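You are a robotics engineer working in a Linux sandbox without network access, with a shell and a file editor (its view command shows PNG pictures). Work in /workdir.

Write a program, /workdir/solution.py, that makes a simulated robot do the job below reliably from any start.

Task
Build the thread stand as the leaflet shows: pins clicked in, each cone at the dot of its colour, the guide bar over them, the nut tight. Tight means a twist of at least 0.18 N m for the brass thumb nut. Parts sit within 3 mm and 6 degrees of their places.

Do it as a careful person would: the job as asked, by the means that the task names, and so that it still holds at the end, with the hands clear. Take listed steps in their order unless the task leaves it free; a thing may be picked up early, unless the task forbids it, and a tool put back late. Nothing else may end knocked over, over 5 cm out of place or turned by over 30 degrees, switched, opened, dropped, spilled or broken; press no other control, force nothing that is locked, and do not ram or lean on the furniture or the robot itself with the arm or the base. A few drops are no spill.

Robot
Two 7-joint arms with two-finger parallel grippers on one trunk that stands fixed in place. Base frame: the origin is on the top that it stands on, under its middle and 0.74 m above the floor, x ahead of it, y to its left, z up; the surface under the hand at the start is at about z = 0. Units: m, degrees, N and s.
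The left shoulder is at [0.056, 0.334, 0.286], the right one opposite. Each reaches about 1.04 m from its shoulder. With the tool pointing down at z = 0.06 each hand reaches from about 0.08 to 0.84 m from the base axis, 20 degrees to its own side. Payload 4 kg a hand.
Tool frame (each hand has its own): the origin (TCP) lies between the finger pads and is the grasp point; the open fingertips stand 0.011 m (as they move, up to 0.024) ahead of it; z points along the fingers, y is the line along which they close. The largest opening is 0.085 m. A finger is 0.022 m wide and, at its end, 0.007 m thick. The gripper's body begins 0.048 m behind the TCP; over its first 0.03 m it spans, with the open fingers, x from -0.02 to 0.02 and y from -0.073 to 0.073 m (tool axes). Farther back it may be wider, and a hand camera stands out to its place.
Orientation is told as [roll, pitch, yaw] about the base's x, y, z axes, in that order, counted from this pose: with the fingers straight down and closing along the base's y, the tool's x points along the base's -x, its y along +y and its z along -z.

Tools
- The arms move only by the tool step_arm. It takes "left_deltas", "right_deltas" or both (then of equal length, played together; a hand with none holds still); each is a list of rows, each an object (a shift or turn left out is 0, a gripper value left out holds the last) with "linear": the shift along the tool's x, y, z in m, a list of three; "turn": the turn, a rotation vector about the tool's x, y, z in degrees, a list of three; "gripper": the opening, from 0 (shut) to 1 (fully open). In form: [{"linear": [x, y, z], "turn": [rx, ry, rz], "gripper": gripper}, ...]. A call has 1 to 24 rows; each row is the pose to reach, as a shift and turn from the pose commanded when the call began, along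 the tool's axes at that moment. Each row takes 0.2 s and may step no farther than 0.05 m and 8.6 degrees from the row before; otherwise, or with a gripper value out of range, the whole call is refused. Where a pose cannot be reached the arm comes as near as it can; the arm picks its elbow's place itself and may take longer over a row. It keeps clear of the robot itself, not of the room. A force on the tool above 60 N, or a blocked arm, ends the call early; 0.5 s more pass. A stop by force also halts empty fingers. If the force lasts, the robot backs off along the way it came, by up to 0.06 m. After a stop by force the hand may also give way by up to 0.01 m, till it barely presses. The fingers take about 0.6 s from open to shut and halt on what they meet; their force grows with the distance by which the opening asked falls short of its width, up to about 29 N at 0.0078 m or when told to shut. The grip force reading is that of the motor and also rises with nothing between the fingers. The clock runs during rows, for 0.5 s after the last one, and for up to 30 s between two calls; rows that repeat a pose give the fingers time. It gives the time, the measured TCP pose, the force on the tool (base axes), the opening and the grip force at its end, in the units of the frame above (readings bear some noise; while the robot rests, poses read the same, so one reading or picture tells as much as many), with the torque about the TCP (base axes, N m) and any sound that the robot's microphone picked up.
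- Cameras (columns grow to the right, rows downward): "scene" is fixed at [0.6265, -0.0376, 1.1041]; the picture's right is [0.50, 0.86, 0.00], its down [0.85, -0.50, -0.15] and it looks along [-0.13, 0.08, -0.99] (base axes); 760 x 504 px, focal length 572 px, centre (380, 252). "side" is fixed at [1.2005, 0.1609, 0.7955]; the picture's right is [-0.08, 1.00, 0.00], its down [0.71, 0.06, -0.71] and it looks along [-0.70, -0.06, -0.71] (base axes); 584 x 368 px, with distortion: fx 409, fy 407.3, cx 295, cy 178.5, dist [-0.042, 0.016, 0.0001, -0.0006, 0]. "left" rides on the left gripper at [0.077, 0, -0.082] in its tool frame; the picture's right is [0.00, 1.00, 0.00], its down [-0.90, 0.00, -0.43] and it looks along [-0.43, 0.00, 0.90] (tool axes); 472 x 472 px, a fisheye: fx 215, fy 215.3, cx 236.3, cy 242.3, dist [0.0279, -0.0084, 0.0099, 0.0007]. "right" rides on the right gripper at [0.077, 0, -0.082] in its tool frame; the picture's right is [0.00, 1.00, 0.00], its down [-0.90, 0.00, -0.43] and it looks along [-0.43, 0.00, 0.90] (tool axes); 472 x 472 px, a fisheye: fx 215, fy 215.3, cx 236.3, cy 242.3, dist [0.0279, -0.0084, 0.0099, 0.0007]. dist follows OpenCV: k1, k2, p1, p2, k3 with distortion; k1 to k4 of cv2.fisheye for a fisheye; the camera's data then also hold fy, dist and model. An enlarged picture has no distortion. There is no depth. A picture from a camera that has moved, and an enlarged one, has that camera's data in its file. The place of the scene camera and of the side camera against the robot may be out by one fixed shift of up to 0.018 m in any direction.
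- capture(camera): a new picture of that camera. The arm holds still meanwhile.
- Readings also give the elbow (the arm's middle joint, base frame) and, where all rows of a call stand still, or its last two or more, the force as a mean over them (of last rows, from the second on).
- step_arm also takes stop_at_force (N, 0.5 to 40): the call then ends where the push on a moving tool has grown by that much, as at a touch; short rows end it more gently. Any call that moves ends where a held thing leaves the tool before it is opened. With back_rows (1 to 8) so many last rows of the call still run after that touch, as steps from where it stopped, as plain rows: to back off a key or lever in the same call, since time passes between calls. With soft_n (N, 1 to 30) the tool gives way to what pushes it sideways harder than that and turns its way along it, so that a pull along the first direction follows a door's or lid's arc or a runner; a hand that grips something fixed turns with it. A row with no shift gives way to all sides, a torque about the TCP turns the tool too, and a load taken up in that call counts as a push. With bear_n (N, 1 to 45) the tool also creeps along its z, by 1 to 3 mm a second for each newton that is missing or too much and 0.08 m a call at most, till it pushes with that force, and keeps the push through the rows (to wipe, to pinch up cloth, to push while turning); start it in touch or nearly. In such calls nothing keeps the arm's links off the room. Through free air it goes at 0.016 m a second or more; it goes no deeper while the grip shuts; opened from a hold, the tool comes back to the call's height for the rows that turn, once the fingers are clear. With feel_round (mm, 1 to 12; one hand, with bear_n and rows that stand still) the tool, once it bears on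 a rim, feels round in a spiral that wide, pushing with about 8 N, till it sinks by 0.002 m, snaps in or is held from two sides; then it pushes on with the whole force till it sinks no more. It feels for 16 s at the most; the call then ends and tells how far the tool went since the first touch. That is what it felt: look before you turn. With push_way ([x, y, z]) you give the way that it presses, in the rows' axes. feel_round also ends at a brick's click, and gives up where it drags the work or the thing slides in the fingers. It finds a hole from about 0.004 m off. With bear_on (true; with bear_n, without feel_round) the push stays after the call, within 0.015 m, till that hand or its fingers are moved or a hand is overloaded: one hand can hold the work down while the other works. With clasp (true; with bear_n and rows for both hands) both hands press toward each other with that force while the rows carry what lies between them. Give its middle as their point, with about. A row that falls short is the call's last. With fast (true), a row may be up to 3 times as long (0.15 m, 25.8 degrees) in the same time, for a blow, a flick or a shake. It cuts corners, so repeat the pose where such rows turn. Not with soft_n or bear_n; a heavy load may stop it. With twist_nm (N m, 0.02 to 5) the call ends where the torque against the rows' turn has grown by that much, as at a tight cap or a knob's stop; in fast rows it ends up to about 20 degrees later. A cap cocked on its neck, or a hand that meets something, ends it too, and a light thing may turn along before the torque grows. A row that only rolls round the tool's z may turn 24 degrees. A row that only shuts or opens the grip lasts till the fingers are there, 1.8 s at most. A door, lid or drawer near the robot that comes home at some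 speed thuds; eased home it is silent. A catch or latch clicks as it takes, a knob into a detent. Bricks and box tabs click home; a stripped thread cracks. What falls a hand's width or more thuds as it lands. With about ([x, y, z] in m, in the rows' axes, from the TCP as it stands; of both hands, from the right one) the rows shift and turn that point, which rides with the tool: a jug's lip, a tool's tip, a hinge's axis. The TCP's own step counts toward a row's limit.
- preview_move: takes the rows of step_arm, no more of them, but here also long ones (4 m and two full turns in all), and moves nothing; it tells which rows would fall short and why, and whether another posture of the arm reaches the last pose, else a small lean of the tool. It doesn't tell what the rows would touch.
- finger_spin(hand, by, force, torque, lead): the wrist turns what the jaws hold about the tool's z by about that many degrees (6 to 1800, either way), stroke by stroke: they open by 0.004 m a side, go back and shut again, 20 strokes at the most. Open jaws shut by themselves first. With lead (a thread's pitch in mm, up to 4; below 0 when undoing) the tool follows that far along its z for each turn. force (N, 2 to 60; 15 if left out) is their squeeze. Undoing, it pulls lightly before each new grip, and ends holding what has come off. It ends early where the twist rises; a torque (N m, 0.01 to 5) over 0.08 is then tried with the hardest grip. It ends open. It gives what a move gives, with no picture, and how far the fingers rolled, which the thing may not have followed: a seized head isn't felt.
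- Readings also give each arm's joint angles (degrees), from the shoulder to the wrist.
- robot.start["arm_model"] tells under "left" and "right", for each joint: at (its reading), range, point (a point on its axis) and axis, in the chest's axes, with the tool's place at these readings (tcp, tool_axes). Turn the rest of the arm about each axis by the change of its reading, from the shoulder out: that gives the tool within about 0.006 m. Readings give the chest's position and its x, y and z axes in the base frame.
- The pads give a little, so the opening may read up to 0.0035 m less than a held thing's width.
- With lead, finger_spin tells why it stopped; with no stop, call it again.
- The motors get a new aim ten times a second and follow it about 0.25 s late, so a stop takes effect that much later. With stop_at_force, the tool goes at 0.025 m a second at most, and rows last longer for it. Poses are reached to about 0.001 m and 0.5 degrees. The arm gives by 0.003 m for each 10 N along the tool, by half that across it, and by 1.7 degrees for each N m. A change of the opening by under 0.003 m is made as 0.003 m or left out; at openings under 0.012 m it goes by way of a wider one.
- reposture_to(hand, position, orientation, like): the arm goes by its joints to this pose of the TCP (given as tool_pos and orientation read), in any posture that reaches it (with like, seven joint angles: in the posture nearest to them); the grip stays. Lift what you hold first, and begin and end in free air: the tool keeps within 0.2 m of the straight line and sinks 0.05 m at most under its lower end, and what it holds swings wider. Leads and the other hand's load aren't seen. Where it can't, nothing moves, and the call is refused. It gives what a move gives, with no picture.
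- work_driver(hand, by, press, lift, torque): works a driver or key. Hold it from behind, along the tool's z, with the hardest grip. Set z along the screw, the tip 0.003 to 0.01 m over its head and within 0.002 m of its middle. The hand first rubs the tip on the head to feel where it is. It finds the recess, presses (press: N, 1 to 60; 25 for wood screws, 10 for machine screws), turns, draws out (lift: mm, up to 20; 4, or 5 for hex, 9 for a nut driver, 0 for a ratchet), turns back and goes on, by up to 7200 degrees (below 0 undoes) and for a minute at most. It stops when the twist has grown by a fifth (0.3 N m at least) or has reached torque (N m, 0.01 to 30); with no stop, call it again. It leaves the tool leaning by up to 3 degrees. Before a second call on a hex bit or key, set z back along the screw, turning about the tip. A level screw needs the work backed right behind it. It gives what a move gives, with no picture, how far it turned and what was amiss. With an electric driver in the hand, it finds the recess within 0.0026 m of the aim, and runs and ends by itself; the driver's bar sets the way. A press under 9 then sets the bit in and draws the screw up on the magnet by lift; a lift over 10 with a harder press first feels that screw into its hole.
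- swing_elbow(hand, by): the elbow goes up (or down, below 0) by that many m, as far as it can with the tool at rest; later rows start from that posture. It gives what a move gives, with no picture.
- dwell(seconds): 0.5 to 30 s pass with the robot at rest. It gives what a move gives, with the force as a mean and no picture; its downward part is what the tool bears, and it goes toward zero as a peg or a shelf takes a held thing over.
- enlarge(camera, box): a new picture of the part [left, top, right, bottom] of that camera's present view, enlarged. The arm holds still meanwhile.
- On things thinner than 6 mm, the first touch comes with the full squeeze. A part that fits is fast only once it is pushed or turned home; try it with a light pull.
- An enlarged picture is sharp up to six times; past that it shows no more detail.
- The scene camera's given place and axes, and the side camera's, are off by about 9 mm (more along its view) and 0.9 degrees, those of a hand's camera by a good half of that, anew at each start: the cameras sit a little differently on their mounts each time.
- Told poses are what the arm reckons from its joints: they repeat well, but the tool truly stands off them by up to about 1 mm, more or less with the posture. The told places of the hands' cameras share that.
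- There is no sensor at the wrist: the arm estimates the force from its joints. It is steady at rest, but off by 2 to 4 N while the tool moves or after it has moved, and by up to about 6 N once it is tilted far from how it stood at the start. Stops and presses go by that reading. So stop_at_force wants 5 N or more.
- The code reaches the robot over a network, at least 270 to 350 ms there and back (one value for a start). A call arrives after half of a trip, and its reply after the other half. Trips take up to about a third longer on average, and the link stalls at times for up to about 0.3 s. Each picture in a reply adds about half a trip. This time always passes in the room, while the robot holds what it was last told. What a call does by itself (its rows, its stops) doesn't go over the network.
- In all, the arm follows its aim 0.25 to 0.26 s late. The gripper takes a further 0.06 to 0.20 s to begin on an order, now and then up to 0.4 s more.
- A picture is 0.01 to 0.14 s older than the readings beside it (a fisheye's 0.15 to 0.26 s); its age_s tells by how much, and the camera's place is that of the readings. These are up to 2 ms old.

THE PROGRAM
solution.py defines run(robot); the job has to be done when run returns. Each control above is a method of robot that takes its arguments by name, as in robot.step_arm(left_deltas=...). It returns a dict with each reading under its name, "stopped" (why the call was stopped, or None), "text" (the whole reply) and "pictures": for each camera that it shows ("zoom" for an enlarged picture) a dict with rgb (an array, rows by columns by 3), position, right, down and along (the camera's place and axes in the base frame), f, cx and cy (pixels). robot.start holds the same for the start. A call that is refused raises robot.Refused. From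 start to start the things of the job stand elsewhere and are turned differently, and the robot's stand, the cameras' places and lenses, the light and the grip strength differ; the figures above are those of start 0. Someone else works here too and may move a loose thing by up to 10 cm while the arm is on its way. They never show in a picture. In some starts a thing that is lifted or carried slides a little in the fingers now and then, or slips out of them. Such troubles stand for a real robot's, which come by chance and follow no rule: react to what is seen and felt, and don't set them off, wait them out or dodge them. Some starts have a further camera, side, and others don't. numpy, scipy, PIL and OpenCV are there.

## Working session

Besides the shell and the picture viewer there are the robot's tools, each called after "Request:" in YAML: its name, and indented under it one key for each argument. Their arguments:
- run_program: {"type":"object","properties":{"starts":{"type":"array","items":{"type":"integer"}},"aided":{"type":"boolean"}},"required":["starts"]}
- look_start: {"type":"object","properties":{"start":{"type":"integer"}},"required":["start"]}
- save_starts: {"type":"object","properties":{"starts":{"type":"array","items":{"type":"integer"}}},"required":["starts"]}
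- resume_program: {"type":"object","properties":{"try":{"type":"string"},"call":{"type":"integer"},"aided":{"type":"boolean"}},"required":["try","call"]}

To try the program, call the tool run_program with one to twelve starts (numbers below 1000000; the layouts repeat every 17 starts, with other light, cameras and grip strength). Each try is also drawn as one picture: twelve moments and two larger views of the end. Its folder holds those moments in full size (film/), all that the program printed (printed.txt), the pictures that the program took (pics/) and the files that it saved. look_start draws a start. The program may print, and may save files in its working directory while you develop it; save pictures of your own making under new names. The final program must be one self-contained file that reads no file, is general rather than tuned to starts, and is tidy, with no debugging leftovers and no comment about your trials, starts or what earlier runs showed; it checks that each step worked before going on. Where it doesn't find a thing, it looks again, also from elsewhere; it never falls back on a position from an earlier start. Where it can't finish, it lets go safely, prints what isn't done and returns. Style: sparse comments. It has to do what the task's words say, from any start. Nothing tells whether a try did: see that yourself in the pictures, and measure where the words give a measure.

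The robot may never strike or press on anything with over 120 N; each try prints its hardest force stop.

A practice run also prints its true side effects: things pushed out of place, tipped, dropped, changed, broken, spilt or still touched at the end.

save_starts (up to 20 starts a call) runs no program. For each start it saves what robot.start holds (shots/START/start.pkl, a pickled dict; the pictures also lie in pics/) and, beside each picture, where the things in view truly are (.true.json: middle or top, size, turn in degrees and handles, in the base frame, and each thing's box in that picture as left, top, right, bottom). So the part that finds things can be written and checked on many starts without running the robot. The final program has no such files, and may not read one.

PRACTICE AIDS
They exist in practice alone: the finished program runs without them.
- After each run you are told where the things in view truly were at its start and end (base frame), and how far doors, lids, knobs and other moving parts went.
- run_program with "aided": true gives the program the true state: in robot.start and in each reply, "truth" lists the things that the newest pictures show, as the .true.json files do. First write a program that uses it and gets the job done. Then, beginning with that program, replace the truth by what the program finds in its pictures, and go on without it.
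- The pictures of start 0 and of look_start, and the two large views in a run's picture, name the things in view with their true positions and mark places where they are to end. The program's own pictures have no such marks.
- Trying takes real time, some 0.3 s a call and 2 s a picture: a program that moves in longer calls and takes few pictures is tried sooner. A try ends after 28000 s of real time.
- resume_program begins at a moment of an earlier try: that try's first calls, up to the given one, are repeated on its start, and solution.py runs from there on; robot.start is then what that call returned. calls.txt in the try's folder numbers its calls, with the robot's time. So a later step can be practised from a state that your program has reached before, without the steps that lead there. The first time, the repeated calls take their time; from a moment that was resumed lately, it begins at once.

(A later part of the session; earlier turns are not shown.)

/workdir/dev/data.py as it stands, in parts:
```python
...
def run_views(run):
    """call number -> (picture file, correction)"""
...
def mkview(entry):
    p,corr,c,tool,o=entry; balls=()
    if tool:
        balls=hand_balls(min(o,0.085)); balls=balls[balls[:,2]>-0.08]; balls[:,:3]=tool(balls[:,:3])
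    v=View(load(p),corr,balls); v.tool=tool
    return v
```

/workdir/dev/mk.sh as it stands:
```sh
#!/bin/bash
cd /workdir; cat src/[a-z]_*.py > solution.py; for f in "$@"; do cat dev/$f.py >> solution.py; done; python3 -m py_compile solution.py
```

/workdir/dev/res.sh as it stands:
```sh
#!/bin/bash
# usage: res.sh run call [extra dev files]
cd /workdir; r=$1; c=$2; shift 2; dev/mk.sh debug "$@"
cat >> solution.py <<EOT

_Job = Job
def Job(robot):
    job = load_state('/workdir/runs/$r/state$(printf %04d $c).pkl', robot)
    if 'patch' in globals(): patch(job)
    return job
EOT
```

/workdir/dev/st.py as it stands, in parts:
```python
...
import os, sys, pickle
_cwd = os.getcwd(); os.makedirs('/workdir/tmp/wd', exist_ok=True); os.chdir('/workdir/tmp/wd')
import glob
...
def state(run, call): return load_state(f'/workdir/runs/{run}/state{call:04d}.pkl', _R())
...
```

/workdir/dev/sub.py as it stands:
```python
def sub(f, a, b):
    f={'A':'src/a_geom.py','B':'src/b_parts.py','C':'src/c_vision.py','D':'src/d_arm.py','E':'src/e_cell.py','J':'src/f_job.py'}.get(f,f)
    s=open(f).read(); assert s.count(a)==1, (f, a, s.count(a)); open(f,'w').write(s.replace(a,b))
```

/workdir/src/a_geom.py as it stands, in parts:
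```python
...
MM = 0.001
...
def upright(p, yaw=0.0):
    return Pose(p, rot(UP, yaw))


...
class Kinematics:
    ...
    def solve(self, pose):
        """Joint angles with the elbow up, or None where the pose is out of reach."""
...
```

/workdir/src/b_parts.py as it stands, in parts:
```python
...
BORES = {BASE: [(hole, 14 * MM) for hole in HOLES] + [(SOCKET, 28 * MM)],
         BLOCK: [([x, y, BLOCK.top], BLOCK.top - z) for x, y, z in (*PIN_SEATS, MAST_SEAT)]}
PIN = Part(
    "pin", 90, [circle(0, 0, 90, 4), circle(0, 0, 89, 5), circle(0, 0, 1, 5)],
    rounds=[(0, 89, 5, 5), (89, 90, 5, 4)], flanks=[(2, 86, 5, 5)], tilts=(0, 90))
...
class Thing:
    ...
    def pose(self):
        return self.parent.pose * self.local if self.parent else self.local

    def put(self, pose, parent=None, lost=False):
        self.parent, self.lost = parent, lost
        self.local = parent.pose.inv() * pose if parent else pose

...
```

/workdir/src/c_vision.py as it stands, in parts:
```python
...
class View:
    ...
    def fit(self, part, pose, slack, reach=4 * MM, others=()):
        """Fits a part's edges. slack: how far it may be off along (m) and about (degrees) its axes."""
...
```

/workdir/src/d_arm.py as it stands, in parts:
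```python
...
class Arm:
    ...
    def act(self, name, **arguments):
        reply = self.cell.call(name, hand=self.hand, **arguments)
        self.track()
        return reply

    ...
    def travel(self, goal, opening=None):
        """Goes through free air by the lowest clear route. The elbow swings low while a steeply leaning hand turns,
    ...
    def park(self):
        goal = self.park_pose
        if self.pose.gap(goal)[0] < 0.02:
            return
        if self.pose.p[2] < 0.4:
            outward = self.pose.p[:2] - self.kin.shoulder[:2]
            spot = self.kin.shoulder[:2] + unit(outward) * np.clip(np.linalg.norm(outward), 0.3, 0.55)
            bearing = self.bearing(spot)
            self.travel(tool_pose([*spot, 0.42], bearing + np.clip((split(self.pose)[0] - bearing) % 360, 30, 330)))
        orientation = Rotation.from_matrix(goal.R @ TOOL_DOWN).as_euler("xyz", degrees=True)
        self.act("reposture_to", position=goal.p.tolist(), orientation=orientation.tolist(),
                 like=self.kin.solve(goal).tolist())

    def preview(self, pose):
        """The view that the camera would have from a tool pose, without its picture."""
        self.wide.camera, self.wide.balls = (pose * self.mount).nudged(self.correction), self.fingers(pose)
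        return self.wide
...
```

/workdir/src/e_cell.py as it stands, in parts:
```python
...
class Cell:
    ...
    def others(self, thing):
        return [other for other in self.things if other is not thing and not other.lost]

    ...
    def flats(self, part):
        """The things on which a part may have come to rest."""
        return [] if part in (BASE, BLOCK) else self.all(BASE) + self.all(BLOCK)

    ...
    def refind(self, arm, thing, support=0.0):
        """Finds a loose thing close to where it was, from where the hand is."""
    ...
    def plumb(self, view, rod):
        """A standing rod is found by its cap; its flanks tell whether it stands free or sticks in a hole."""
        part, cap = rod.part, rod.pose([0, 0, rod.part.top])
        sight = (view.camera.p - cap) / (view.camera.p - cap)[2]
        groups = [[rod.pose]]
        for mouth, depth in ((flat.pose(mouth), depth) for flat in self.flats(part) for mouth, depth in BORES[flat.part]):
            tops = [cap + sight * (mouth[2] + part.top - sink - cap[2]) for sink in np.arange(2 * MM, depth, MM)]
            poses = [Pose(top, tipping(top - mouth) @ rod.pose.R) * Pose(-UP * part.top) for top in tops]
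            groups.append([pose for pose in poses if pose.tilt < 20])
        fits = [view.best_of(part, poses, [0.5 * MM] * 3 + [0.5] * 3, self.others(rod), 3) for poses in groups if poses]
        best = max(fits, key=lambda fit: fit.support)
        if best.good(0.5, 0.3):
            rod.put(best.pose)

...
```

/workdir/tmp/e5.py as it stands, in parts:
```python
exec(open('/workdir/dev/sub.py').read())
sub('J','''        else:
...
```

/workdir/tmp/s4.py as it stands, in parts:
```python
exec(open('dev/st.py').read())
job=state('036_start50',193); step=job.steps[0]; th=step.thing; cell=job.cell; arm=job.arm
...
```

```bash
cd /workdir && python3 - <<'EOF'
exec(open('dev/sub.py').read())
sub('E','''        for mouth, depth in ((flat.pose(mouth), depth) for flat in self.flats(part) for mouth, depth in BORES[flat.part]):
''','''        bores = [(flat.pose(mouth), depth) for flat in self.flats(part) for mouth, depth in BORES[flat.part]]
        for mouth, depth in bores:
''')
sub('D','''        self.act("reposture_to", position=goal.p.tolist(), orientation=orientation.tolist(),
                 like=self.kin.solve(goal).tolist())
''','''        try:
            self.act("reposture_to", position=goal.p.tolist(), orientation=orientation.tolist(),
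                     like=self.kin.solve(goal).tolist())
        except Trouble:
            self.travel(goal)
''')
EOF
dev/mk.sh debug; grep -l "refind pin \[" runs/03*/log.txt | while read f; do grep -H "refind pin \[.*tilt 0" $f | cut -c1-110; done
cat > tmp/s5.py <<'EOF'
exec(open('dev/st.py').read())
os.chdir('/workdir/tmp/wd')
for run,st,call,p in [('039_start72',69,76,(337.25,189.67,20)),('039_start72',79,87,(336.9,190.2,20)),('039_start72',90,95,(341.7,192,20)),('039_start72',98,129,(335.3,189.2,20)),('039_start72',132,139,(333.7,190.3,20)),('039_start76',65,100,(349.6,89.6,6)),('039_start76',65,99,(349.6,89.6,6)),('039_start76',65,71,(349.6,89.6,6))]:
    job=state(run,st); cell=job.cell; th=job.steps[0].thing; th.put(upright(np.array(p)*MM))
    log,views=run_views(run); v=mkview(views[call])
    class A:
        def look(self,*a): return v
    DEPTH[0]=1
    ok=cell.refind(A(),th)
    DEPTH[0]=0
    f=v.fit(PIN,th.pose,[1e-5]*6,MM,cell.others(th))
    print(run,call,ok,(th.pose.p/MM).round(1),(th.pose([0,0,.09])/MM).round(1),round(th.pose.tilt,1),round(f.support,2),round(f.seen,2))
EOF
python3 tmp/s5.py
```

```text
runs/031_start12/log.txt:45 111s     refind pin [-0.42 -0.24  0.  ] tilt 0 dz -0.1 sup 1.0 seen 1.0 
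runs/034_start44/log.txt:139 373s     refind pin [-1.03 -0.37  0.  ] tilt 0 dz -0.0 sup 0.8 seen 1.0 
runs/036_start49/log.txt:107 264s     refind pin [11.91 -3.97  0.  ] tilt 0 dz 0.1 sup 0.8 seen 1.0 
runs/036_start49/log.txt:167 443s     refind pin [-4.17  2.84  0.  ] tilt 0 dz 0.1 sup 0.9 seen 1.0 
runs/036_start49/log.txt:177 466s     refind pin [-1.02 -6.33  0.  ] tilt 0 dz 0.0 sup 0.85 seen 1.0 
runs/036_start49/log.txt:186 482s     refind pin [ 2.97 -4.55  0.  ] tilt 0 dz 0.0 sup 0.8 seen 1.0 
runs/039_start72/log.txt:76 188s     refind pin [ 3.51 -0.23  0.  ] tilt 0 dz -0.1 sup 0.8 seen 1.0 
runs/039_start72/log.txt:87 214s     refind pin [4.74 1.78 0.  ] tilt 0 dz 0.0 sup 0.7 seen 1.0 
runs/039_start72/log.txt:95 232s     refind pin [-6.37 -2.7   0.  ] tilt 0 dz 0.1 sup 0.7 seen 1.0 
runs/039_start72/log.txt:129 311s     refind pin [-1.63  1.04  0.  ] tilt 0 dz 0.0 sup 0.65 seen 1.0 
runs/039_start72/log.txt:139 334s     refind pin [ 4.52 -2.74  0.  ] tilt 0 dz -0.0 sup 0.8 seen 1.0 
039_start72 76 True [347.9 173.8  16.7] [336.  191.5 104.1] 13.7 0.87 0.78
039_start72 87 True [347.5 173.5  17.5] [336.2 190.7 105.1] 13.2 0.93 0.83
039_start72 95 True [347.9 173.7  17.2] [336.8 190.7 104.9] 13.0 0.96 0.78
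039_start72 129 True [348.  172.8  14.5] [338.  190.5 102.2] 13.1 0.91 0.71
039_start72 139 True [348.  173.2  16.6] [336.6 190.9 104.1] 13.5 0.83 0.76
039_start76 100 True [342.4  80.2  19.9] [342.6  80.2 109.9] 0.2 0.9 0.89
039_start76 99 True [342.4  80.3  20. ] [342.5  80.2 110. ] 0.1 0.93 0.89
039_start76 71 True [342.6  79.4  20. ] [342.7  79.5 110. ] 0.1 0.8 0.85
```

```bash
cd /workdir && dev/res.sh 039_start72 69 && tail -8 solution.py
```

```text
    return _play(self, poses, opening, **k)
Arm.play = play

_Job = Job
def Job(robot):
    job = load_state('/workdir/runs/039_start72/state0069.pkl', robot)
    if 'patch' in globals(): patch(job)
    return job
```

Request:
resume_program:
  try: "039_start72"
  call: 69

```text
start 72: the program ran to its end; ended at 964 s after 312 calls; force stops 0; side effects: none; picture: runs/040_start72/film.png
truly, at the start (base frame, m): thread stand base middle [0.342, 0.156, 0.024], turned 164.0 degrees; cone holder middle [0.683, 0.293, 0.025], turned 162.0 degrees; red thread cone middle [0.757, 0.418, 0.053], turned 63.0 degrees; cone holder middle [0.729, 0.215, 0.025], turned 37.0 degrees; yellow thread cone middle [0.496, 0.428, 0.053], turned -68.0 degrees; cone holder middle [0.609, 0.459, 0.025], turned 171.0 degrees; blue thread cone middle [0.578, 0.183, 0.053], turned -15.0 degrees; square mast middle [0.379, -0.077, 0.127], turned 48.0 degrees; thread guide bar middle [0.195, -0.04, 0.019], turned 32.0 degrees; spool pin middle [0.28, -0.186, 0.051], turned 48.0 degrees; spool pin middle [0.312, -0.151, 0.051], turned 48.0 degrees; spool pin middle [0.343, -0.116, 0.051], turned 48.0 degrees; brass thumb nut middle [0.556, 0.076, 0.008], turned 129.0 degrees; pin block middle [0.33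, -0.13, 0.013], turned 48.0 degrees; thread stand leaflet middle [0.423, 0.589, 0.133], turned 49.0 degrees; black thread cone middle [0.612, 0.35, 0.053], turned 45.0 degrees
truly, at the end (base frame, m): thread stand base middle [0.342, 0.156, 0.024], turned 164.0 degrees; cone holder middle [0.348, 0.174, 0.045], turned -93.0 degrees; red thread cone middle [0.423, 0.153, 0.078], turned 167.0 degrees; cone holder middle [0.423, 0.152, 0.045], turned -140.0 degrees; yellow thread cone middle [0.347, 0.174, 0.078], turned 176.0 degrees; cone holder middle [0.272, 0.195, 0.045], turned 175.0 degrees; blue thread cone middle [0.273, 0.195, 0.078], turned 125.0 degrees; square mast middle [0.33, 0.112, 0.143], turned -107.0 degrees; thread guide bar middle [0.339, 0.141, 0.25], turned 162.0 degrees; spool pin middle [0.422, 0.152, 0.051], turned 37.0 degrees; spool pin middle [0.347, 0.174, 0.051], turned -117.0 degrees; spool pin middle [0.272, 0.195, 0.051], turned -97.0 degrees; brass thumb nut middle [0.33, 0.113, 0.263], turned -3.0 degrees; thread stand leaflet middle [0.423, 0.589, 0.133], turned 49.0 degrees
```

```bash
cd /workdir && dev/res.sh 039_start76 65
```

```text
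(no output)
```

Request:
resume_program:
  try: "039_start76"
  call: 65

```text
start 76: the program ran to its end; ended at 876 s after 287 calls; force stops 0; side effects: none; picture: runs/041_start76/film.png
truly, at the start (base frame, m): thread stand base middle [0.363, 0.103, 0.024], turned -45.0 degrees; cone holder middle [0.692, 0.162, 0.025], turned 7.0 degrees; red thread cone middle [0.72, 0.298, 0.053], turned 18.0 degrees; cone holder middle [0.39, 0.272, 0.025], turned 31.0 degrees; yellow thread cone middle [0.481, 0.219, 0.053], turned -100.0 degrees; cone holder middle [0.565, 0.375, 0.025], turned 65.0 degrees; blue thread cone middle [0.583, 0.147, 0.053], turned -139.0 degrees; square mast middle [0.372, -0.085, 0.127], turned 53.0 degrees; thread guide bar middle [0.148, -0.013, 0.019], turned 37.0 degrees; spool pin middle [0.284, -0.203, 0.051], turned 53.0 degrees; spool pin middle [0.312, -0.165, 0.051], turned 53.0 degrees; spool pin middle [0.34, -0.128, 0.051], turned 53.0 degrees; brass thumb nut middle [0.517, -0.015, 0.008], turned 26.0 degrees; black thread cone middle [0.612, 0.279, 0.053], turned 45.0 degrees; pin block middle [0.329, -0.143, 0.013], turned 53.0 degrees; thread stand leaflet middle [0.368, 0.511, 0.133], turned 41.0 degrees
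truly, at the end (base frame, m): thread stand base middle [0.363, 0.103, 0.024], turned -45.0 degrees; cone holder middle [0.404, 0.034, 0.045], turned -118.0 degrees; red thread cone middle [0.296, 0.145, 0.078], turned 131.0 degrees; cone holder middle [0.35, 0.089, 0.045], turned -55.0 degrees; yellow thread cone middle [0.35, 0.089, 0.078], turned -150.0 degrees; cone holder middle [0.295, 0.145, 0.045], turned -120.0 degrees; blue thread cone middle [0.405, 0.034, 0.078], turned 95.0 degrees; square mast middle [0.396, 0.135, 0.143], turned 43.0 degrees; thread guide bar middle [0.374, 0.114, 0.25], turned -47.0 degrees; spool pin middle [0.295, 0.145, 0.051], turned -166.0 degrees; spool pin middle [0.35, 0.089, 0.051], turned -147.0 degrees; spool pin middle [0.404, 0.034, 0.051], turned 17.0 degrees; brass thumb nut middle [0.395, 0.135, 0.263], turned 43.0 degrees; thread stand leaflet middle [0.368, 0.511, 0.133], turned 41.0 degrees
Trouble with the red cone: the red cone is not between the fingers.
```

```bash
cd /workdir && dev/res.sh 039_start71 280
```

```text
(no output)
```

Request:
resume_program:
  try: "039_start71"
  call: 280

```text
start 71: the program ran to its end; ended at 972 s after 105 calls; force stops 0; side effects: none; picture: runs/042_start71/film.png
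truly, at the start (base frame, m): thread stand base middle [0.402, 0.132, 0.024], turned -108.0 degrees; cone holder middle [0.558, 0.017, 0.025], turned 90.0 degrees; red thread cone middle [0.65, 0.493, 0.053], turned -15.0 degrees; cone holder middle [0.491, 0.476, 0.025], turned 52.0 degrees; yellow thread cone middle [0.419, 0.39, 0.053], turned -100.0 degrees; cone holder middle [0.759, 0.406, 0.025], turned 77.0 degrees; blue thread cone middle [0.539, 0.3, 0.053], turned 125.0 degrees; square mast middle [0.319, -0.063, 0.127], turned 61.0 degrees; thread guide bar middle [0.137, -0.038, 0.019], turned 54.0 degrees; spool pin middle [0.248, -0.192, 0.051], turned 61.0 degrees; spool pin middle [0.271, -0.151, 0.051], turned 61.0 degrees; spool pin middle [0.294, -0.11, 0.051], turned 61.0 degrees; brass thumb nut middle [0.439, -0.047, 0.008], turned -108.0 degrees; black thread cone middle [0.612, 0.35, 0.053], turned 45.0 degrees; thread stand leaflet middle [0.292, 0.5, 0.133], turned 45.0 degrees; pin block middle [0.284, -0.126, 0.013], turned 61.0 degrees
truly, at the end (base frame, m): thread stand base middle [0.402, 0.132, 0.024], turned -108.0 degrees; cone holder middle [0.408, 0.212, 0.045], turned 99.0 degrees; red thread cone middle [0.408, 0.212, 0.078], turned -22.0 degrees; cone holder middle [0.384, 0.138, 0.045], turned 125.0 degrees; yellow thread cone middle [0.384, 0.138, 0.078], turned -147.0 degrees; cone holder middle [0.36, 0.063, 0.045], turned -130.0 degrees; blue thread cone middle [0.36, 0.062, 0.078], turned -2.0 degrees; square mast middle [0.444, 0.119, 0.143], turned -108.0 degrees; thread guide bar middle [0.414, 0.13, 0.25], turned -110.0 degrees; spool pin middle [0.407, 0.212, 0.051], turned 112.0 degrees; spool pin middle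 [0.384, 0.138, 0.051], turned 32.0 degrees; spool pin middle [0.36, 0.064, 0.051], turned -50.0 degrees; brass thumb nut middle [0.442, 0.119, 0.263], turned -111.0 degrees; thread stand leaflet middle [0.293, 0.5, 0.133], turned 46.0 degrees
Not finished: the mast still leans.
Not done: setting the mast upright
```

```bash
cd /workdir && ls && ls runs | tail -20 && wc -l src/*.py && cat dev/mk.sh && cat dev/res.sh
```

```text
__pycache__
dev
pics
runs
shots
solution.py
src
start0
tmp
v048_spot_pin.jpg
v048_spot_pinL.jpg
v051_<module>_bes_pin.jpg
v052_<module>_bes_pin.jpg
v053_<module>_bes_pin.jpg
v055_<module>_bes_pin.jpg
v056_<module>_bes_pin.jpg
v059_<module>_bes_pin.jpg
v061_<module>_bes_pin.jpg
v075_<module>_bes_pin.jpg
v076_<module>_bes_pin.jpg
v077_<module>_bes_pin.jpg
v077_<module>_pin.jpg
v078_<module>_bes_pin.jpg
v079_<module>_bes_pin.jpg
v082_<module>_bes_pin.jpg
v085_<module>_bes_pin.jpg
v092_<module>_bes_pin.jpg
v097_<module>_bes_pin.jpg
v098_<module>_bes_pin.jpg
v101_<module>_bes_pin.jpg
v103_<module>_bes_pin.jpg
v109_<module>_bes_pin.jpg
v113_<module>_bes_pin.jpg
v117_<module>_bes_pin.jpg
v126_<module>_bes_pin.jpg
v130_<module>_bes_cone.jpg
v131_<module>_bes_cone.jpg
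v140_<module>_bes_cone.jpg
v143_<module>_bes_cone.jpg
v143_<module>_bes_pin.jpg
v145_<module>_bes_cone.jpg
v152_<module>_bes_cone.jpg
v153_<module>_bes_cone.jpg
v154_<module>_bes_cone.jpg
v160_<module>_bes_cone.jpg
v160_<module>_bes_pin.jpg
v165_<module>_bes_cone.jpg
v166_<module>_bes_cone.jpg
v168_<module>_bes_cone.jpg
v174_<module>_bes_cone.jpg
v179_<module>_bes_cone.jpg
v180_<module>_bes_cone.jpg
v181_<module>_bes_cone.jpg
v190_<module>_bes_cone.jpg
v193_<module>_bes_cone.jpg
v194_<module>_bes_cone.jpg
v196_<module>_bes_cone.jpg
v199_<module>_bes_cone.jpg
v205_<module>_bes_cone.jpg
v214_<module>_bes_cone.jpg
v220_<module>_bes_cone.jpg
v221_<module>_bes_cone.jpg
v227_<module>_bes_cone.jpg
v234_<module>_bes_cone.jpg
v236_<module>_bes_cone.jpg
v239_<module>_bes_cone.jpg
v240_<module>_bes_cone.jpg
v243_<module>_bes_cone.jpg
v248_<module>_bes_cone.jpg
v261_<module>_bes_cone.jpg
v266_<module>_bes_cone.jpg
v267_<module>_bes_cone.jpg
v268_<module>_bes_cone.jpg
v269_<module>_bes_cone.jpg
v290_<module>_bes_cone.jpg
038_start64
038_start65
038_start66
038_start67
038_start68
039_start69
039_start70
039_start71
039_start72
039_start73
039_start74
039_start75
039_start76
039_start77
039_start78
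039_start79
039_start80
040_start72
041_start76
042_start71
  189 src/a_geom.py
  203 src/b_parts.py
  322 src/c_vision.py
  247 src/d_arm.py
  343 src/e_cell.py
  696 src/f_job.py
 2000 total
#!/bin/bash
cd /workdir; cat src/[a-z]_*.py > solution.py; for f in "$@"; do cat dev/$f.py >> solution.py; done; python3 -m py_compile solution.py
#!/bin/bash
# usage: res.sh run call [extra dev files]
cd /workdir; r=$1; c=$2; shift 2; dev/mk.sh debug "$@"
cat >> solution.py <<EOT

_Job = Job
def Job(robot):
    job = load_state('/workdir/runs/$r/state$(printf %04d $c).pkl', robot)
    if 'patch' in globals(): patch(job)
    return job
EOT
```

```bash
cd /workdir && grep -v "^  c " runs/042_start71/log.txt | cut -c1-220 | tail -80
```

```text
280 587s == mount nut
280 587s   plan left [0. 0. 0.] hold [0. 0. 0.] [ 0.  0. 26.] [439.41 -46.29   0.  ]
284 595s     refind nut [ 0.93 -0.89  0.  ] tilt 0 dz 0.2 sup 1.0 seen 0.91 
287 600s     fetch fit nut [0.02 0.46 0.02] [-0.05 -0.09  0.  ] sup 0.95 seen 0.91
291 610s     gauge fit nut [-0.28 -0.   -0.14] [ 0.13 -0.59  0.  ] sup 0.91 seen 0.83
291 610s     gauge best_of nut [ 1.03  0.32 -1.53] [ 0.3  -1.79  0.01] sup 0.9 seen 0.82
292 610s     fit_base fit base [ 0.72 -0.16  0.09] [0.   0.   0.03] sup 0.99 seen 0.45
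293 610s     survey_host best_of stud [ 0. -0.  0.] [-0.26 -0.84  0.  ] sup 0.69 seen 0.92
297 620s   entered [0.23 0.18 6.23] 0.1 F [-2.6 -2.4  1.1]
298 620s     fit_base fit base [-0.33  0.56  0.06] [ 0.    0.   -0.01] sup 0.87 seen 0.51
302 686s     seen_in_seat best_of nut [-0.25 -0.21  1.86] [ 0.02 -0.14  0.  ] sup 0.98 seen 0.9
302 686s   nut height 4.588
314 830s   twist 0.35
316 832s     seen_in_seat best_of nut [ 1.85 -0.77 -0.61] [ 0.22 -0.18  0.  ] sup 0.89 seen 0.91
316 832s   nut height -0.614
317 832s     fit_base fit base [-0.17 -0.16 -0.06] [ 0.   -0.   -0.49] sup 0.88 seen 0.05
318 832s     seen_in_seat best_of guide bar [ 0.76 -1.09 -0.06] [ 1.31  3.02 -3.78] sup 0.95 seen 0.93
318 832s   errors [-1.43 -2.75 -0.06] -3.757
325 850s     fit_base fit base [ 0.41 -0.13  0.02] [-0.    0.   -0.45] sup 0.72 seen 0.07
326 850s     seen_in_seat best_of guide bar [-0.41  0.51 -0.03] [-0.07 -0.27  0.63] sup 0.98 seen 0.62
326 850s   errors [-1.64 -3.32 -0.16] -3.128
333 864s     fit_base fit base [0.46 0.45 0.01] [0.   0.   0.49] sup 0.78 seen 0.07
334 864s     seen_in_seat best_of guide bar [-0.87 -0.27 -0.18] [ 0.17 -0.24 -0.01] sup 0.98 seen 0.62
334 864s   errors [-1.11 -4.08 -0.38] -3.134
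343 886s     fit_base fit base [-0.04 -0.01 -0.01] [ 0.    0.   -0.43] sup 0.88 seen 0.14
344 886s     seen_in_seat best_of guide bar [2.17 0.08 0.11] [-0.15  0.79  0.98] sup 0.99 seen 0.63
344 886s   errors [-1.61 -2.01 -0.08] -2.159
351 902s     fit_base fit base [0.38 0.51 0.01] [ 0.    0.   -0.12] sup 0.79 seen 0.07
352 902s     seen_in_seat best_of guide bar [-0.35  0.3   0.06] [ 0.01 -0.13  0.04] sup 0.98 seen 0.61
352 902s   errors [-1.78 -2.45 -0.05] -2.119
359 918s     fit_base fit base [0.41 0.03 0.02] [ 0.    0.   -0.14] sup 0.75 seen 0.07
360 918s     seen_in_seat best_of guide bar [-0.37  0.39  0.09] [ 0.03 -0.13  0.06] sup 0.97 seen 0.62
360 918s   errors [-2.02 -2.92  0.  ] -2.062
367 933s     fit_base fit base [ 0.48 -0.08  0.02] [ 0.    0.   -0.13] sup 0.79 seen 0.07
368 933s     seen_in_seat best_of guide bar [-0.11 -0.27 -0.05] [-0.01  0.04 -0.06] sup 0.98 seen 0.62
368 933s   errors [-1.75 -2.94 -0.04] -2.125
375 949s     fit_base fit base [0.64 0.16 0.03] [ 0.    0.   -0.19] sup 0.79 seen 0.07
376 949s     seen_in_seat best_of guide bar [-0.57  0.19 -0.23] [ 0.15  0.21 -0.08] sup 0.98 seen 0.62
376 949s   errors [-1.78 -3.53 -0.2 ] -2.207
382 964s !! TROUBLE in build the mast still leans
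382 964s -> leave
```

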